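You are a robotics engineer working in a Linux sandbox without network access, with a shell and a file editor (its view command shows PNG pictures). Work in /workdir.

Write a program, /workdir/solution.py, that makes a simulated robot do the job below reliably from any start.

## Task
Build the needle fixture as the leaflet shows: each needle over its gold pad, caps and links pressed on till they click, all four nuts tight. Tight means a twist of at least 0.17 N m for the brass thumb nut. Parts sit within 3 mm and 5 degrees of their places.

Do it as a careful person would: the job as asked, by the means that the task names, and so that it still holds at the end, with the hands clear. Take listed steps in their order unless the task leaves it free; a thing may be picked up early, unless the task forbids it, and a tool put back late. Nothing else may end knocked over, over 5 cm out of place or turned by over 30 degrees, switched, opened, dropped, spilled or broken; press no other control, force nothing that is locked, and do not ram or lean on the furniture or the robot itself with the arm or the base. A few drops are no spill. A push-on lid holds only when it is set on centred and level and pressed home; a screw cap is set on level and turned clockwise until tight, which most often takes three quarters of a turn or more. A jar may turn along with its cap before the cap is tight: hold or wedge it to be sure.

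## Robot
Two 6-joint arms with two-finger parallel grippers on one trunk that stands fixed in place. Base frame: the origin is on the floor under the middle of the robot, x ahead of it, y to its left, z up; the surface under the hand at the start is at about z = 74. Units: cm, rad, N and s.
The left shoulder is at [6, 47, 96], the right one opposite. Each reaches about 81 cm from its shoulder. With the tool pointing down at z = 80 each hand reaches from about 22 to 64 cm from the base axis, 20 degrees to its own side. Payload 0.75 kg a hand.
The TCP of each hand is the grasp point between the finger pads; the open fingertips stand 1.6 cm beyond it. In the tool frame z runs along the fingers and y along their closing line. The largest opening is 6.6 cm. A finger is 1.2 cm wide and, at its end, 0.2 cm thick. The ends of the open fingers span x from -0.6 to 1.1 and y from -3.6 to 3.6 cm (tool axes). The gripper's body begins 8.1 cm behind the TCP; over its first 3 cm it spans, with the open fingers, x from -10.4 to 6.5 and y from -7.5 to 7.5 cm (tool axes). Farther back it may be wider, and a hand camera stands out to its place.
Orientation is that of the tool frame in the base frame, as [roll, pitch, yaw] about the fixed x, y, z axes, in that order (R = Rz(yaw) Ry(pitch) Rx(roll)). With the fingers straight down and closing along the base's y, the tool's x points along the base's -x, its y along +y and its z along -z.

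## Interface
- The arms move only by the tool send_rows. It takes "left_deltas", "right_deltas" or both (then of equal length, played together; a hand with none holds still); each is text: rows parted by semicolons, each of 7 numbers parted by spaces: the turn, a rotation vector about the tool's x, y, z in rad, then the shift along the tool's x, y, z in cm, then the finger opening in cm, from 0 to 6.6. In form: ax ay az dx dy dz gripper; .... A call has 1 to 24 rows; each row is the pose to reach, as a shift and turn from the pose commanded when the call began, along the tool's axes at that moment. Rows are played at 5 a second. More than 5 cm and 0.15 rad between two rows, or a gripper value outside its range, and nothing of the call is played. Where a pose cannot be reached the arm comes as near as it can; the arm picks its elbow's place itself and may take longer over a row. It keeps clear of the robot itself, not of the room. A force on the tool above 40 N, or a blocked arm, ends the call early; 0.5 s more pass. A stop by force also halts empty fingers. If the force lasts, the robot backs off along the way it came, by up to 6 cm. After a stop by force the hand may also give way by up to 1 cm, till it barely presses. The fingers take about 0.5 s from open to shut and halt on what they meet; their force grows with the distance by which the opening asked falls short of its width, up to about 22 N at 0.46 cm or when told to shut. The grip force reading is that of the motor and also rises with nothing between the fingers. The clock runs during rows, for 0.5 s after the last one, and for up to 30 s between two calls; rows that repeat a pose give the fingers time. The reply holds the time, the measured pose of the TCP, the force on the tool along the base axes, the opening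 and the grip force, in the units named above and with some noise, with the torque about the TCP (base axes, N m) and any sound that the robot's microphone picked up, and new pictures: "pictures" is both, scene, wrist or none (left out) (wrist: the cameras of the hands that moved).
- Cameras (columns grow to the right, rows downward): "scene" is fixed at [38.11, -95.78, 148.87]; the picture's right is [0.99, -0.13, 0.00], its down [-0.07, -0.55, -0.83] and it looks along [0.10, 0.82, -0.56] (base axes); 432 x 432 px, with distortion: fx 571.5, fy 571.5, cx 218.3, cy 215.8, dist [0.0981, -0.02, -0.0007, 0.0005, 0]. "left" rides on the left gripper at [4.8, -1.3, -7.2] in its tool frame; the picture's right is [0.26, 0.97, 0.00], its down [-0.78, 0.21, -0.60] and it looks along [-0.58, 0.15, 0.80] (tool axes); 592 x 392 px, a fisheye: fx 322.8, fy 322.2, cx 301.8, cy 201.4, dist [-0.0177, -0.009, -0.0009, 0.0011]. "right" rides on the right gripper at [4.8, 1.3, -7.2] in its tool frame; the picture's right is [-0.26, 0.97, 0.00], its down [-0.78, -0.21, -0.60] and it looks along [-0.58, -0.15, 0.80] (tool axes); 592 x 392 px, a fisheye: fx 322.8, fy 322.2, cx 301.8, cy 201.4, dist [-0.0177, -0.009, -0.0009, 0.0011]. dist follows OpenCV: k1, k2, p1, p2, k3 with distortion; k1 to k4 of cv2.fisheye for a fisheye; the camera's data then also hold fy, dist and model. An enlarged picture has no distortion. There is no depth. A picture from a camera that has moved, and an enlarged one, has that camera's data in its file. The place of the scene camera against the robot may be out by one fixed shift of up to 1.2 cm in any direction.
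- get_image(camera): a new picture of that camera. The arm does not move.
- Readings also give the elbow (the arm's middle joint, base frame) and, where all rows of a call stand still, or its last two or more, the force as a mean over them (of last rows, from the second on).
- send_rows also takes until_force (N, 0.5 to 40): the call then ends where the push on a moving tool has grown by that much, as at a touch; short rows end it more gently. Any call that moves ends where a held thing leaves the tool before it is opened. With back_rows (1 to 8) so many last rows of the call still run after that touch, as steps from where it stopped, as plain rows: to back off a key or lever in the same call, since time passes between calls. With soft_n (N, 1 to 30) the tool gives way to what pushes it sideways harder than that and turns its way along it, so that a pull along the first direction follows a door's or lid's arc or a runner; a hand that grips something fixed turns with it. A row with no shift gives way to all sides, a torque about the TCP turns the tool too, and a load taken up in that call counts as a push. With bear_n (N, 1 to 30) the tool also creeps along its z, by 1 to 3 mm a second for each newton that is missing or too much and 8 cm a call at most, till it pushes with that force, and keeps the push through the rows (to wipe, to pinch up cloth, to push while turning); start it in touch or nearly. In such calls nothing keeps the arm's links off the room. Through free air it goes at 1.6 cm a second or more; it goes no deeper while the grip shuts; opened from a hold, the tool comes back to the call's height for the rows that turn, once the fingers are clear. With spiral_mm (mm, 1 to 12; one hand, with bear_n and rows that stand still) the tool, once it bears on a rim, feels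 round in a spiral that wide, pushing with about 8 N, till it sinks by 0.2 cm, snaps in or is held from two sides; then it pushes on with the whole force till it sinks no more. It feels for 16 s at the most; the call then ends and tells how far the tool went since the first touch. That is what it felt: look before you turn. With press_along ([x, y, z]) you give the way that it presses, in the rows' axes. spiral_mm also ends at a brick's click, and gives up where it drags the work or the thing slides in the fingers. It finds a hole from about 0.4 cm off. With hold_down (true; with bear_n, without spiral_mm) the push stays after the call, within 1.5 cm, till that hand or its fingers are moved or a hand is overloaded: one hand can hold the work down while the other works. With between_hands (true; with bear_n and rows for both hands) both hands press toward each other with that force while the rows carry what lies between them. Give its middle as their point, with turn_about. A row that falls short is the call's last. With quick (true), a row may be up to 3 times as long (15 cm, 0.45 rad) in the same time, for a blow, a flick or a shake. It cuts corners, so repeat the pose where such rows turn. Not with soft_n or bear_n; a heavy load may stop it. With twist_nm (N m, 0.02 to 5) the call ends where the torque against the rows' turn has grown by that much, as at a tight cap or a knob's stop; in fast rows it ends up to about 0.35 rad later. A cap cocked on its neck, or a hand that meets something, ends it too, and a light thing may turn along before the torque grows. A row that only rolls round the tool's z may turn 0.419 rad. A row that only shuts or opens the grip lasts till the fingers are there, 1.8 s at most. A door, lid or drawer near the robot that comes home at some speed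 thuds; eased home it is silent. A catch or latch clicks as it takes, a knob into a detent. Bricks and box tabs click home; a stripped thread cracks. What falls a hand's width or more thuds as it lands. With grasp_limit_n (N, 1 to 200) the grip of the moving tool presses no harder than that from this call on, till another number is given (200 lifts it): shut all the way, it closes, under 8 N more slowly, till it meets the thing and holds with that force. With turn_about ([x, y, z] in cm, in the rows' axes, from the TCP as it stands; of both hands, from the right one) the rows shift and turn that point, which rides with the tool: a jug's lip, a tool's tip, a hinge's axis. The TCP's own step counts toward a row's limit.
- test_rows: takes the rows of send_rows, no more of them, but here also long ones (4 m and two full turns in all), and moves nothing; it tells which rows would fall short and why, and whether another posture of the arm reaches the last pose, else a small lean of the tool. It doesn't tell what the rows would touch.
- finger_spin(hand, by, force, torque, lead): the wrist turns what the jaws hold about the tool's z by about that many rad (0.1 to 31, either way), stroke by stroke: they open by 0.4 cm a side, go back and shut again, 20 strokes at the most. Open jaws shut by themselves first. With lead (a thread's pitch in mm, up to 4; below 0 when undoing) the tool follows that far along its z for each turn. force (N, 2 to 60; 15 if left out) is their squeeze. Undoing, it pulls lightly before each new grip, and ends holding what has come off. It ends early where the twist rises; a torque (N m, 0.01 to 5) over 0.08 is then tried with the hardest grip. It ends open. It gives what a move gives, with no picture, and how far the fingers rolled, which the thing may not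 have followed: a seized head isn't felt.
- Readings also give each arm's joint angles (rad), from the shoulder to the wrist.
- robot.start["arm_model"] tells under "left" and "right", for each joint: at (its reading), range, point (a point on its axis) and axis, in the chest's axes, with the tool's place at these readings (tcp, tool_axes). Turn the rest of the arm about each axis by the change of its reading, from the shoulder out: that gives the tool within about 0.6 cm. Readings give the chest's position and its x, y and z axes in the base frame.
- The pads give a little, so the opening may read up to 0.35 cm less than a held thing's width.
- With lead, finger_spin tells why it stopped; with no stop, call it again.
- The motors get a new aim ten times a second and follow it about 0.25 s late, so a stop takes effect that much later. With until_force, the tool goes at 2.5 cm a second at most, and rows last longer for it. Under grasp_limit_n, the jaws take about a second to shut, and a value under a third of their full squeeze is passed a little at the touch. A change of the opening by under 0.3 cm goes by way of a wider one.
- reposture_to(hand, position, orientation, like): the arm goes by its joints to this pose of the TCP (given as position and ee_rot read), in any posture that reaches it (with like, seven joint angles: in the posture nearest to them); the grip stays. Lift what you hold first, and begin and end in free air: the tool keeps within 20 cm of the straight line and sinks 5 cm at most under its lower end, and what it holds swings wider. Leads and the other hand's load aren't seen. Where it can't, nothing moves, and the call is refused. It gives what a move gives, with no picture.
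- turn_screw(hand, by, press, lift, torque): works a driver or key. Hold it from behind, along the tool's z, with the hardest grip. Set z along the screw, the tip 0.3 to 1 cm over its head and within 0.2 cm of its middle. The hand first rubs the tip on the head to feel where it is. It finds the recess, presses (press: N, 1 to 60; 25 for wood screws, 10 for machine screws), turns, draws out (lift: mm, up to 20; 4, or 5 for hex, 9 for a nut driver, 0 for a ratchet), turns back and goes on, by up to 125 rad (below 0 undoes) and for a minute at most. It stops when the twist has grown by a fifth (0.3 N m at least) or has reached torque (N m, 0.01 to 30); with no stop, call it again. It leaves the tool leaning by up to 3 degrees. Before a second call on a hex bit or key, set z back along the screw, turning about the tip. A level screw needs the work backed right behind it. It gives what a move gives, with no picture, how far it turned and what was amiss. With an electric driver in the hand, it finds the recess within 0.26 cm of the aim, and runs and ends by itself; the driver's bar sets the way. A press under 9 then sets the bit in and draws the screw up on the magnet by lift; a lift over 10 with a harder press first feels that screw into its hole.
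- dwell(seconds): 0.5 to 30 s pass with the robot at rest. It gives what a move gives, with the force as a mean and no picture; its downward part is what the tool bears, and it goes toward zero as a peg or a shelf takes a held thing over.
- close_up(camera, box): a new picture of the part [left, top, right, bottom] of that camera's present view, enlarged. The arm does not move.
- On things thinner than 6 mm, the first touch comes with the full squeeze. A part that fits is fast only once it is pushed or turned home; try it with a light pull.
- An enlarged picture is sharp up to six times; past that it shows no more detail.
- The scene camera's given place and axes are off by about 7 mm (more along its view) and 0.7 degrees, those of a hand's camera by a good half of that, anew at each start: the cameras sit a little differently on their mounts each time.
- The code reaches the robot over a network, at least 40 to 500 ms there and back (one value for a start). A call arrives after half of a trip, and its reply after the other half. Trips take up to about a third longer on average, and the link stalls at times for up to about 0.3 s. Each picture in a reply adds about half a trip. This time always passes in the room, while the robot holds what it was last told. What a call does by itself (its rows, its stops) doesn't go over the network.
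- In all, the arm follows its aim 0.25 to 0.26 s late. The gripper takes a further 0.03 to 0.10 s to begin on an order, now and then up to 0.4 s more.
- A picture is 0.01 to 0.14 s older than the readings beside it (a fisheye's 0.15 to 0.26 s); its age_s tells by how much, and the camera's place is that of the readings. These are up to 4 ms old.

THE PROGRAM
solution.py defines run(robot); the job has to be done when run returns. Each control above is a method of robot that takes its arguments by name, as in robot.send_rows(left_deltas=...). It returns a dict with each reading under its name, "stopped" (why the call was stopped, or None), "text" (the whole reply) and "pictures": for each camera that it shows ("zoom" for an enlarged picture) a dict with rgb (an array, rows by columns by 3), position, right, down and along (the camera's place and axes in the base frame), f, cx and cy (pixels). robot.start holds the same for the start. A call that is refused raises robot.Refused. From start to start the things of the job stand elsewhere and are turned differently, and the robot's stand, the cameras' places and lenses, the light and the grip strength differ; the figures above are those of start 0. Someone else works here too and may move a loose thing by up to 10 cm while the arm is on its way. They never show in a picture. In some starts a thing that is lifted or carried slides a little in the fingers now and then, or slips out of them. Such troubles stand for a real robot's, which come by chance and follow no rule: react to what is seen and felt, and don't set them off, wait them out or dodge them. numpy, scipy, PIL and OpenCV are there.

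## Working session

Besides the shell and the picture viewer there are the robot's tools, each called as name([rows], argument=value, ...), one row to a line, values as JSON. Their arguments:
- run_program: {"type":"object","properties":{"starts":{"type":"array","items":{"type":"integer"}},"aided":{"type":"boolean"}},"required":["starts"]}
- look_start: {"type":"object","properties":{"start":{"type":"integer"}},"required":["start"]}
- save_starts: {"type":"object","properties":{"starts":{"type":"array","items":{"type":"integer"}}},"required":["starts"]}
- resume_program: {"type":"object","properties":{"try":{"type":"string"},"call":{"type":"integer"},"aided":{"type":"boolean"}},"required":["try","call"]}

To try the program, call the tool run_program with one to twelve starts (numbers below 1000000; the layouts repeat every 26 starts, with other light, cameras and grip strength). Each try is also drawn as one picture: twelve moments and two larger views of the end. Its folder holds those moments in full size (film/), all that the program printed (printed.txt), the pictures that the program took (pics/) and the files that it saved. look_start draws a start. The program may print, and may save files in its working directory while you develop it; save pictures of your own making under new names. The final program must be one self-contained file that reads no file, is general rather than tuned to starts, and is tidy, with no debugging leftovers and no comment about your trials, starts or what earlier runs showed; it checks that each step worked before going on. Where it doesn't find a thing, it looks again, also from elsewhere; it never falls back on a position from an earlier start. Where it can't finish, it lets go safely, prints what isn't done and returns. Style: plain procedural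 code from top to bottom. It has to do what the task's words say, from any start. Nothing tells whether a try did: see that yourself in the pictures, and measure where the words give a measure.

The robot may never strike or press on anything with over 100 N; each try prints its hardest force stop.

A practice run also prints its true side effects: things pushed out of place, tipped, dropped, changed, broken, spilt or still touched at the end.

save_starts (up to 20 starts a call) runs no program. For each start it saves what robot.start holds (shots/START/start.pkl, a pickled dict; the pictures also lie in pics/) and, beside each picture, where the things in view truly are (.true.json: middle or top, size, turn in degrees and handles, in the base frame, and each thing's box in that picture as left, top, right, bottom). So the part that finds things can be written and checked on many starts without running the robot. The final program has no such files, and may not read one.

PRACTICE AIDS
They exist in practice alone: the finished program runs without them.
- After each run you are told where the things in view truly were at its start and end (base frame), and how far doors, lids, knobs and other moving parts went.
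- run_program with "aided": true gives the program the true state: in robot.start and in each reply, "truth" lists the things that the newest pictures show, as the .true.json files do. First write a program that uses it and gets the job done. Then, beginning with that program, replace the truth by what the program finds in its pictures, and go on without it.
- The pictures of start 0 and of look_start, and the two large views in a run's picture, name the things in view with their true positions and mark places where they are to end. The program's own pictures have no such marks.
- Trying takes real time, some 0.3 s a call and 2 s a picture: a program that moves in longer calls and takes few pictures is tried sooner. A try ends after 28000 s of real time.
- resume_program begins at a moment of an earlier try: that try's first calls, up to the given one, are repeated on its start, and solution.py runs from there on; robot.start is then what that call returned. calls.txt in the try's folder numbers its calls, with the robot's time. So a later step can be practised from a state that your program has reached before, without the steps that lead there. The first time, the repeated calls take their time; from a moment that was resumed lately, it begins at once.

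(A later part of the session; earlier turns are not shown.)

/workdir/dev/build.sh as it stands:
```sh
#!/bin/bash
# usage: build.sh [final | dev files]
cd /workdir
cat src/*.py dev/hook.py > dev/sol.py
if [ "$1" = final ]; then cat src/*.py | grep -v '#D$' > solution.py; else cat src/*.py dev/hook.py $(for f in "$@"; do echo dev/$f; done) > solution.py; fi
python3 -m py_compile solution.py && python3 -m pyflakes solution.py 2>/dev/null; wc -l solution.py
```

```bash
cd /workdir; cat src/70_carry.py src/75_fit.py
```

```text
# ---------------------------------------------------------------- taking and setting down

def backed(tip, distance):
    return tip @ frame((0, 0, -distance))


def miss_of(arm, tip):
    return (tip - true_tip(arm))[:3, 3]


def set_grip(robot, arm, opening):
    """Opens or shuts the fingers gently, with the arm at rest."""
    for _ in range(3):
        grips = np.linspace(arm["width"], opening, int(abs(opening - arm["width"]) / 0.6) + 2)[1:].tolist() + [opening]
        if not send(robot, arm, np.zeros((len(grips), 6)), np.clip(grips, 0, OPEN)):
            return
    raise RuntimeError("the fingers were stopped")


def vantage(arm, tip, back, shift):
    """A place behind tip from which the camera sees what lies there."""
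    places = [tip @ frame((share * shift, 0, -back)) for share in (1, 0.5, 0)]
    return next((place for place in places if margin_of(arm, joints_for(arm, place)) > -0.05), places[-1])


def holding(arm):
    return arm["held"] is not None and arm["width"] > max(0.15, arm["held"]["grip"]["width"] - 0.7)


def held_part(arm):
    return dict(arm["held"], pose=true_tip(arm) @ arm["held"]["pose"])


def between_pads(grip, pose):
    """The pose nearest to this one that a part can have between the shut fingers."""
    nominal = inv(grip["frame"])[:3, :3]
    axes = np.array([[0, 1, 0], nominal @ grip["swivel"]])
    pitch, swivel = axes * (rot_vector(pose[:3, :3] @ nominal.T) @ np.linalg.pinv(axes))[:, None]
    touch = np.clip(apply(pose, grip["touch"]), [-9, -0.07, -9], [9, 0.07, 9])
    return frame(touch, rot(pitch) @ rot(swivel) @ nominal) @ frame(-grip["touch"])


def close_on(robot, arm, tip, grip):
    """Comes down along the fingers to tip and shuts them; backs off and tells if that went wrong."""
    glide(robot, arm, backed(tip, 1.8), 0.8, grip["opening"])
    glide(robot, arm, shifted(tip, miss_of(arm, backed(tip, 1.8)) * [0.5, 0.5, 0]), 0.5)
    note("  at grip", (miss_of(arm, tip) @ tip[:3, :3]).round(2))  #D
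    if miss_of(arm, tip) @ tip[:3, 2] < 0.45:
        set_grip(robot, arm, 0.0)
        note("  shut %.2f of %.2f" % (arm["width"], grip["width"]))  #D
        if max(0.15, grip["width"] - 0.55) < arm["width"] < grip["span"] + 0.35:
            return True
        set_grip(robot, arm, grip["opening"])
    glide(robot, arm, backed(true_tip(arm), 4.0))
    return False


def let_go(robot, arm, opening):
    arm["held"] = None
    set_grip(robot, arm, opening)
    glide(robot, arm, backed(true_tip(arm), 3.0), 1.0)


def take(robot, bench, arm, part, grip):
    """Looks at a part from over it, grips it and lifts it."""
    kind, shape, planned = part["kind"], SHAPES[part["kind"]], part["pose"] @ grip["approach"]
    TAG[0] = "take " + kind  #D
    note("take", kind, arm["side"], place_of(part).round(1), "lean %.0f" % np.degrees(np.pi - lean_of(planned)), "x %.1f w %.2f span %.2f cost %.1f" % (grip["touch"][0], grip["width"], grip["span"], grip["cost"]))  #D
    call_on(robot, bench, arm)
    bench["missed"].append(planned)
    behind = apply(inv(grip["approach"]), body_of(shape))[:, 0].max()
    move_over(robot, arm, vantage(arm, planned, 8.0, max(0.0, behind - 2.5)), OPEN)
    view = dict(look_at(robot, arm, part, 1.8), least=0.6)
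    loose = "arm" in kind or over_plate(bench["plate"], place_of(part))
    guesses = [shifted(part["pose"], [x, y, 0]) for x, y in ((0, 0), (0.7, 0), (-0.7, 0), (0, 0.7), (0, -0.7))]
    pose = make_out([view], kind, guesses, 0.3, *((0.1, 0.02) if loose else ()))
    merit = merit_of([view], kind, pose)
    LOG[view["n"]]["fit"] = (kind, pose)  #D
    note("  seen #%d %.2f" % (view["n"], merit), (place_of(dict(part, pose=pose)) - place_of(part)).round(2), np.degrees(rot_vector(pose[:3, :3] @ part["pose"][:3, :3].T)).round(1))  #D
    if merit < np.clip(part.get("weakest", 1.0) - 0.1, 0.3, 0.48) or ("arm" in kind and wrong_way_up(view, shape, pose)):
        lose(bench, part)
        raise RuntimeError("the %s doesn't lie as it did" % kind)
    part["pose"] = pose
    tip = off_table(pose @ grip["approach"], grip)[0]
    glide(robot, arm, backed(tip, 6.0))
    if not close_on(robot, arm, tip, grip):
        part["misses"] = part.get("misses", 0) + 1
        if part["misses"] == 2:
            lose(bench, part)
        raise RuntimeError("the fingers didn't get hold of the %s" % kind)
    held = between_pads(grip, inv(true_tip(arm)) @ pose)
    held[1, 3] -= apply(held, grip["touch"])[1]
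    arm["held"] = {"kind": kind, "pose": held, "grip": grip}
    bench["parts"] = others_than(bench, part)
    glide(robot, arm, raised(true_tip(arm), 2.5), 1.0)
    if not holding(arm):
        raise RuntimeError("the %s slipped out" % kind)
    bench["missed"].pop()


def check_held(arm, view):
    """Measures where the held part sits in the fingers, and whether it has slid; gives the share of its edges that show."""
    if not holding(arm):
        raise RuntimeError("the %s slipped out" % arm["held"]["kind"])
    shape, before, grip = SHAPES[arm["held"]["kind"]], arm["held"]["pose"], arm["held"]["grip"]
    own = dict(seen_from(view, inv(arm["tip"])), least=0.25)
    cuts = cuts_around([own], shape, before, 1.0, np.clip(110 / radius_of(shape), 20, 45))
    axes = np.array([[0, 1, 0], before[:3, :3] @ grip["swivel"]])
    motions = np.r_[np.eye(6)[:3], np.c_[np.cross(axes, before[:3, :3] @ (middle_of(shape) - grip["touch"])), axes]]
    fits = []
    for slide, spread, doubt in SLIDES:
        search = np.array(spread)[:, None] * motions
        rough = hunt(cuts, shape, shifted(before, [0, 0, slide]), search)
        pose = between_pads(grip, fit(cuts, shape, rough, rough, 2 * search))
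        slid = abs(apply(pose - before, grip["touch"])[2])
        fits.append((rate(cuts, shape, pose)[0] - doubt - 0.15 * slid, pose))
    share, pose = max(fits, key=lambda item: item[0])
    LOG[view["n"]]["fit"] = (arm["held"]["kind"], view["frame"] @ arm["tip"] @ pose)  #D
    note("  in hand #%d" % view["n"], np.array([f[0] for f in fits]).round(2), "w %.2f" % arm["width"], np.r_[(apply(pose, grip["touch"]) - apply(inv(grip["frame"]), grip["touch"])).round(2), np.degrees(rot_vector(pose[:3, :3] @ grip["frame"][:3, :3])).round(1)])  #D
    if share > 0.35:
        arm["held"]["pose"] = pose
    return share


def laying(arm, pose):
    """The fingertips' frame that lays the held part at pose, or as near to that as the hand may lean."""
    held = arm["held"]
    tip = pose @ inv(held["pose"])
    if tip[2, 2] < -0.59:
        return tip
    tip = pose @ held["grip"]["frame"]
    return raised(tip, TABLE - apply(tip @ held["pose"], body_of(SHAPES[held["kind"]]))[:, 2].min())


def set_down(robot, bench, arm):
    """Sets what the arm holds on a free place of the table, and tips it over there if it is to be righted."""
    kind, grip = arm["held"]["kind"], arm["held"]["grip"]
    TAG[0] = "put " + kind  #D
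    way = best_put(bench, arm, held_part(arm), np.array([grip]), np.zeros(1))
    pose = way[2]
    if pose is None:
        raise RuntimeError("no room to set the %s down" % kind)
    note("put", kind, pose[:3, 3].round(1), "lean %.0f cost %.1f" % (np.degrees(lean_of(pose)), way[0]))  #D
    move_over(robot, arm, raised(laying(arm, pose), 3.0))
    check_held(arm, look_at(robot, arm, held_part(arm), 1.0))
    tip = laying(arm, pose)
    glide(robot, arm, raised(tip, -0.05), 0.5)
    note("  down", miss_of(arm, tip).round(2))  #D
    if miss_of(arm, tip)[2] < -0.8:
        bench["reserved"] = bench["reserved"] | (heights(shapes_of([held_part(arm)])) > 0)
        raise RuntimeError("something lies where the %s was to go" % kind)
    part = {"kind": kind, "pose": shifted(pose, -miss_of(arm, tip) * [1, 1, 0])}
    bench["parts"].append(part)
    if lean_of(pose) > 0.2:
        lose(bench, part)
    if tipping(pose @ grip["frame"]):
        arm["held"] = None
        set_grip(robot, arm, grip["width"] + 0.5)
        glide(robot, arm, drawn_aside(tip), 0.3)
    else:
        let_go(robot, arm, min(grip["opening"], arm["width"] + 1.6))


def free_hands(robot, bench):
    """Sets down what a hand still holds, or notes where it was lost."""
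    for arm in bench["arms"]:
        if arm["held"]:
            set_grip(robot, arm, 0.0)
        if holding(arm):
            set_down(robot, bench, arm)
        elif arm["held"]:
            lose(bench, held_part(arm))
            arm["held"] = None


def relay(robot, bench, part):
    """Takes a part to a place from which it is easier to go on."""
    part = lying_on(bench, part) or part
    cost, arm, grip = relay_way(bench, part)
    note("relay cost %.1f" % cost)  #D
    if grip is None:
        lose(bench, part)
        raise RuntimeError("no way to move the %s" % part["kind"])
    take(robot, bench, arm, part, grip)
    set_down(robot, bench, arm)


# ---------------------------------------------------------------- fitting a part

def sight_base(robot, bench, arm, around):
    """A view of the base round a point, and the base's frame as that view shows it."""
    inward = (bench["plate"][:3, 3] - around) * [0.25, 0.25, 0]
    for radius, rough in ((6.0, False), (11.0, False), (11.0, True)):
        if not rough:
            view = look(robot, arm, np.r_[box_round(around, radius - 1.0), box_round(around + inward, radius)])
        sight = sight_plate(view, bench["plate"], rough)
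        if sight is not None:
            seen = view["frame"] @ inv(sight["frame"])
            note("  dots #%d %d" % (view["n"], sight["count"]), (apply(seen @ inv(bench["plate"]), around) - around).round(2), np.degrees(rot_vector(seen[:3, :3] @ bench["plate"][:3, :3].T)).round(1))  #D
            if lean_of(seen) < 0.06:
                bench["plate"] = bench["planned plate"] = flat_frame(seen[0, 3], seen[1, 3], PLATE_TOP, yaw_of(seen))
                return view, seen
    bench["base lost"] = True
    raise RuntimeError("the base isn't where it was")


def aim_at(robot, bench, arm, goal):
    """Sees the base and the held part in one picture; gives the fingertips' frame with the part at its goal."""
    view, seen = sight_base(robot, bench, arm, place_of(held_part(arm)))
    if check_held(arm, view) < 0.35:
        raise RuntimeError("the %s sits askew in the fingers" % arm["held"]["kind"])
    return seen @ goal @ inv(arm["held"]["pose"])


def settle(robot, arm, tip, offset):
    """Comes down on tip in stages, each making up for the miss of the last; gives the offset that it takes."""
    for _ in range(2):
        glide(robot, arm, raised(shifted(tip, offset), 1.0))
        for height in (0.5, 0.0):
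            glide(robot, arm, raised(shifted(tip, offset), height), 0.5)
            miss = miss_of(arm, tip) * [1, 1, 0]
            note("    settle", miss_of(arm, raised(tip, height)).round(2))  #D
            offset = np.clip(offset + 0.5 * miss, -0.4, 0.4)
        if np.linalg.norm(miss) < 0.1:
            break
    return offset


def wiggle(robot, arm, tip, size, turn):
    """Feels round tip in a spiral, pressing lightly."""
    path = []
    for t in np.linspace(0, 1, 21)[1:]:
        shift = size * np.sqrt(t) * np.array([np.cos(15 * t), np.sin(15 * t), 0]) * (t < 1)
        path.append(joints_for(arm, frame(tip[:3, 3] + shift, rot_z(turn * np.sin(3 * np.pi * t)) @ tip[:3, :3]), arm["q"]))
    follow(robot, arm, path)


def sink_to(robot, arm, tip, offset, height, feel):
    """Lowers the held part to a height over its goal, feeling round if asked; tells whether it got there."""
    glide(robot, arm, raised(shifted(tip, offset), height), 0.4)
    note("    sink to %.2f" % height, (-miss_of(arm, tip)).round(2), st(arm))  #D
    if -miss_of(arm, tip)[2] > height + 0.3 and feel:
        wiggle(robot, arm, raised(shifted(tip, offset), height), 0.3, 0.035 * (SHAPES[arm["held"]["kind"]]["period"] > 0))
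        note("    wiggled", (-miss_of(arm, tip)).round(2), st(arm))  #D
    return -miss_of(arm, tip)[2] < height + 0.3


def press(robot, arm, tip):
    """Presses straight down toward tip, harder and harder, till a click is heard or the hand slips past it."""
    for force in (8, 14, 19, 23, 27, 31):
        miss = miss_of(arm, tip)
        if not arm["clicked"] and miss[2] < 0.55 and np.linalg.norm(miss[:2]) < 0.45:
            q = joints_for(arm, raised(tip, -miss[2]), arm["q"])
            J = forward(arm, q)[1]
            way = np.sign(np.linalg.solve(J, [0, 0, -1, 0, 0, 0])) * [0, 1, 1, 0, 0, 0]
            play(robot, arm, [lead(arm, q, way) - J[2] * force / STIFFNESS] * 3)
            note("    press", force, (-miss_of(arm, tip)).round(2), st(arm))  #D
    play(robot, arm, [lead(arm, arm["q"], 0)] * 2)


def push_home(robot, arm, step, tip, offset, misses, refits):
    """Takes the held part from over its place down into it; tells whether it may be let go there."""
    kind, _, entry = step
    if kind == "nut":
        return sink_to(robot, arm, tip, offset, 0.45, False) or -miss_of(arm, tip)[2] < 0.9
    if kind == "board":
        sink_to(robot, arm, tip, offset, -0.2, False)
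        wiggle(robot, arm, raised(shifted(tip, offset), -0.3), 0.4, 0.03)
        note("    wiggled", (-miss_of(arm, tip)).round(2), st(arm))  #D
        return -miss_of(arm, tip)[2] < 0.2
    if not sink_to(robot, arm, tip, offset, entry - 0.6, misses > 0):
        return False
    if kind in SNAPS:
        press(robot, arm, shifted(tip, miss_of(arm, tip) * [-0.5, -0.5, 0]))
        return arm["clicked"] or (misses * refits > 0 and np.linalg.norm(miss_of(arm, tip) * [2, 2, 1]) < 0.6)
    offset = (offset - miss_of(arm, tip) * [1, 1, 0]) / 2
    if not sink_to(robot, arm, tip, offset, entry - 1.3, True):
        return False
    return sink_to(robot, arm, tip, offset, -0.05, kind != "pillar") or kind == "pillar"


def insert(robot, bench, arm, step):
    """Puts the held part in its place, and leaves the fingers on it."""
    kind, goal, entry = step
    TAG[0] = "fit " + kind  #D
    costs = site_costs(bench, arm, step, np.array([arm["held"]["grip"]]), bench["plate"])[:, 0]
    if not np.isfinite(costs.min()):
        raise RuntimeError("the %s can't be fitted as it is held" % kind)
    goal, as_taken = flat_frame(*goal) @ turns_of(kind)[costs.argmin()], arm["held"]["pose"]
    move_over(robot, arm, lifted(bench["plate"] @ goal @ inv(as_taken)))
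    tip, offset, misses = aim_at(robot, bench, arm, goal), np.zeros(3), 0
    arm["clicked"] = False
    for attempt in range(7):
        offset = settle(robot, arm, raised(tip, entry + 0.45), offset)
        tip = aim_at(robot, bench, arm, goal)
        note("  off", (-miss_of(arm, tip)).round(2))  #D
        if np.linalg.norm(miss_of(arm, tip)[:2]) < 0.12 + 0.03 * attempt:
            if push_home(robot, arm, step, tip, offset, misses, bench["refits"]):
                return tip
            misses += 1
            glide(robot, arm, raised(true_tip(arm), entry + 1.5 + miss_of(arm, tip)[2]), 1.0)
            if misses == 4:
                break
            if misses == 2:
                arm["held"]["pose"] = as_taken
            tip = aim_at(robot, bench, arm, goal)
    bench["refits"] += 1
    raise RuntimeError("the %s won't go in" % kind)


def roll_to(robot, arm, angle, grip, stride=0.41, **options):
    """Sets the grip, then rolls the wrist alone; gives the reason if that stopped early."""
    by = angle + arm["sign"] * arm["q"][5]
    count = int(abs(by) / stride) + 1
    steps = [np.r_[0, 0, 0, 0, 0, by * min(1, i / count)] for i in range(count + 2)]
    return send(robot, arm, steps, [grip] * len(steps), **options)


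def grip_nut(robot, arm, point):
    """Turns the wrist back, brings its axis over a stud and the fingertips level with point, and shuts them on the nut."""
    if roll_to(robot, arm, -2.75, 3.3):
        return False
    wrist = inv(step_frame(arm["errors"][6:12]) @ arm["mount"] @ arm["tip"])
    tip = hand_frame(point, yaw_of(true_tip(arm)) + np.pi) @ frame(wrist[:3, 2] * wrist[2, 3] / wrist[2, 2] - wrist[:3, 3])
    note("    regrip", (-miss_of(arm, tip)).round(2))  #D
    if np.linalg.norm(miss_of(arm, tip) * [1, 1, 0.7]) > 0.28:
        settle(robot, arm, tip, np.zeros(3))
    play(robot, arm, [lead(arm, joints_for(arm, tip, arm["q"]), 0)] * 3, 0.0)
    note("        ->", (-miss_of(arm, tip)).round(2), st(arm))  #D
    return arm["width"] > 1.9 and np.linalg.norm(miss_of(arm, tip)) < 0.65


def stroke(robot, arm, angle, stride, twist):
    """Turns the nut in the fingers till the wrist is at angle; tells whether the twist rose by that much first."""
    stopped = roll_to(robot, arm, angle, 0.0, stride, twist_nm=twist)
    note("    stroke %.2f q5 %.2f z %.2f" % (stride, arm["q"][5], true_tip(arm)[2, 3] - PLATE_TOP), st(arm))  #D
    return "torque" in (stopped or "")


def screw_down(robot, arm, point):
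    """Turns the nut in the fingers down in quick strokes and tight in a slow one; tells whether it came tight."""
    seated, stops = False, 0
    for _ in range(22):
        if seated and (stroke(robot, arm, -1.8, 0.1, NUT_TWIST) or stops == 4):
            return True
        seated = not seated and stroke(robot, arm, 2.75, 0.41, 0.1)
        stops += seated
        if not grip_nut(robot, arm, point):
            return False
    return False


def in_place(robot, bench, arm, step):
    """Looks from above whether a part sits where it belongs; one that is seen beside its place is loose again."""
    kind, goal, _ = step
    TAG[0] = "check " + kind  #D
    part = {"kind": kind, "pose": bench["plate"] @ flat_frame(*goal), "merit": 0.0, "weakest": 0.5}
    allowed = np.array([0.2, 0.14, 0.04]) + 0.03 * bench["refits"] if kind == "board" else np.array([0.25, 0.25, 0.06])
    wanted = 2 if kind in SNAPS else 1
    for lean, roll in ((0.0, 0.0), (0.25, 0.35), (0.1, -0.35)):
        view_from(robot, arm, place_of(part), 19, 0.3, lean, 0.0, roll)
        view, seen = sight_base(robot, bench, arm, place_of(part))
        view["least"] = 0.5
        depth = 0.2 if kind == "nut" and not bench["placed"]["fast"] else 0.0
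        pose = make_out([view], kind, [seen @ flat_frame(*goal)], 0.15, depth)
        off, merit = frame_step(inv(seen @ flat_frame(*goal)) @ pose), merit_of([view], kind, pose)
        LOG[view["n"]]["fit"] = (kind, pose)  #D
        note("  check #%d %.2f" % (view["n"], merit), off[:3].round(2), np.degrees(off[3:]).round(1), truth_of(robot, kind))  #D
        if "arm" in kind and wrong_way_up(view, SHAPES[kind], pose):
            pose = rolled(pose, np.pi)
        elif merit > 0.4 and (np.abs(off[[0, 1, 5]]) < allowed).all():
            wanted -= 1
        if not wanted:
            return True
        if merit > part["merit"]:
            part.update(pose=pose, merit=merit)
    if part["merit"] > LIKELY:
        bench["parts"].append(part)
    else:
        lose(bench, part)
    return False


def press_on_top(robot, bench, arm, step):
    """Presses on a part that stands in its place with the shut fingertips; tells whether it clicked."""
    kind, goal, _ = step
    top = apply(bench["plate"] @ flat_frame(*goal), [0, 0, body_of(SHAPES[kind])[:, 2].max()])
    tip = hand_frame(top, heading_to(arm, top))
    arm["clicked"] = False
    move_over(robot, arm, raised(tip, 2.5), 0.0)
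    settle(robot, arm, raised(tip, 0.9), np.zeros(3))
    press(robot, arm, tip)
    glide(robot, arm, raised(true_tip(arm), 3.0))
    return arm["clicked"]


def tighten_again(robot, bench, arm, step):
    """Takes hold of a nut that stands on its stud and screws it down; tells whether it came tight."""
    stud = apply(bench["plate"] @ flat_frame(*step[1]), [0, 0, NUT_GRIP])
    move_over(robot, arm, raised(hand_frame(stud, heading_to(arm, stud)), 3.0), 3.6)
    try:
        return grip_nut(robot, arm, stud) and screw_down(robot, arm, stud)
    finally:
        let_go(robot, arm, 3.3)


def secure(robot, bench):
    """Checks the part last put in, and presses or screws it home if it isn't yet."""
    step = kind, goal, _ = STEPS[len(bench["fitted"])]
    placed = bench["placed"]
    arm = call_on(robot, bench, nearest_arm(bench, apply(bench["plate"], goal[:3])))
    if not (kind in SNAPS and placed["fast"]) and not in_place(robot, bench, arm, step):
        bench.update(placed=None, refits=bench["refits"] + 1)
        raise RuntimeError("the %s isn't in place" % kind)
    if placed["fast"] or placed["tries"] == 3:
        bench["fitted"].append({"kind": kind, "goal": flat_frame(*goal), "fast": placed["fast"]})
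        bench.update(placed=None, refits=0)
        note("FITTED", kind, placed["fast"])  #D
    else:
        placed["tries"] += 1
        placed["fast"] = (tighten_again if kind == "nut" else press_on_top)(robot, bench, arm, step)


def fit_next(robot, bench):
    """Takes the leaflet's next part and fits it, or brings it to where that can be done."""
    step = kind, _, _ = STEPS[len(bench["fitted"])]
    parts = [part for part in bench["parts"] if part["kind"] == kind]
    if not parts:
        if not search(robot, bench, kind, True):
            raise LookupError("no %s is to be found" % kind)
        return
    cost, arm, grip, part = min([direct_way(bench, part, step) + (part,) for part in parts], key=lambda way: way[0])
    note("direct %s %.1f" % (kind, cost))  #D
    if grip is None or lying_on(bench, part):
        relay(robot, bench, part)
        return
    take(robot, bench, arm, part, grip)
    tip = insert(robot, bench, arm, step)
    stud = apply(tip @ arm["held"]["pose"], [0, 0, NUT_GRIP])
    bench["placed"], arm["held"] = {"fast": False, "tries": 0}, None
    try:
        bench["placed"]["fast"] = screw_down(robot, arm, stud) if kind == "nut" else kind not in SNAPS or arm["clicked"]
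    finally:
        let_go(robot, arm, min(grip["opening"], grip["width"] + 1.2))
```

```bash
cd /workdir; dev/build.sh; cd dev; timeout 500 python3 mock.py 2 2>&1 | tail -5; df -h /workdir | tail -1; du -sh ../runs
```

```text
2547 solution.py
== 2
   search black link
fitted 18 sim time 1613 calls 647
cpu 134
/dev/vda        252G  6.1G   76G   8% /
4.6G	../runs
```

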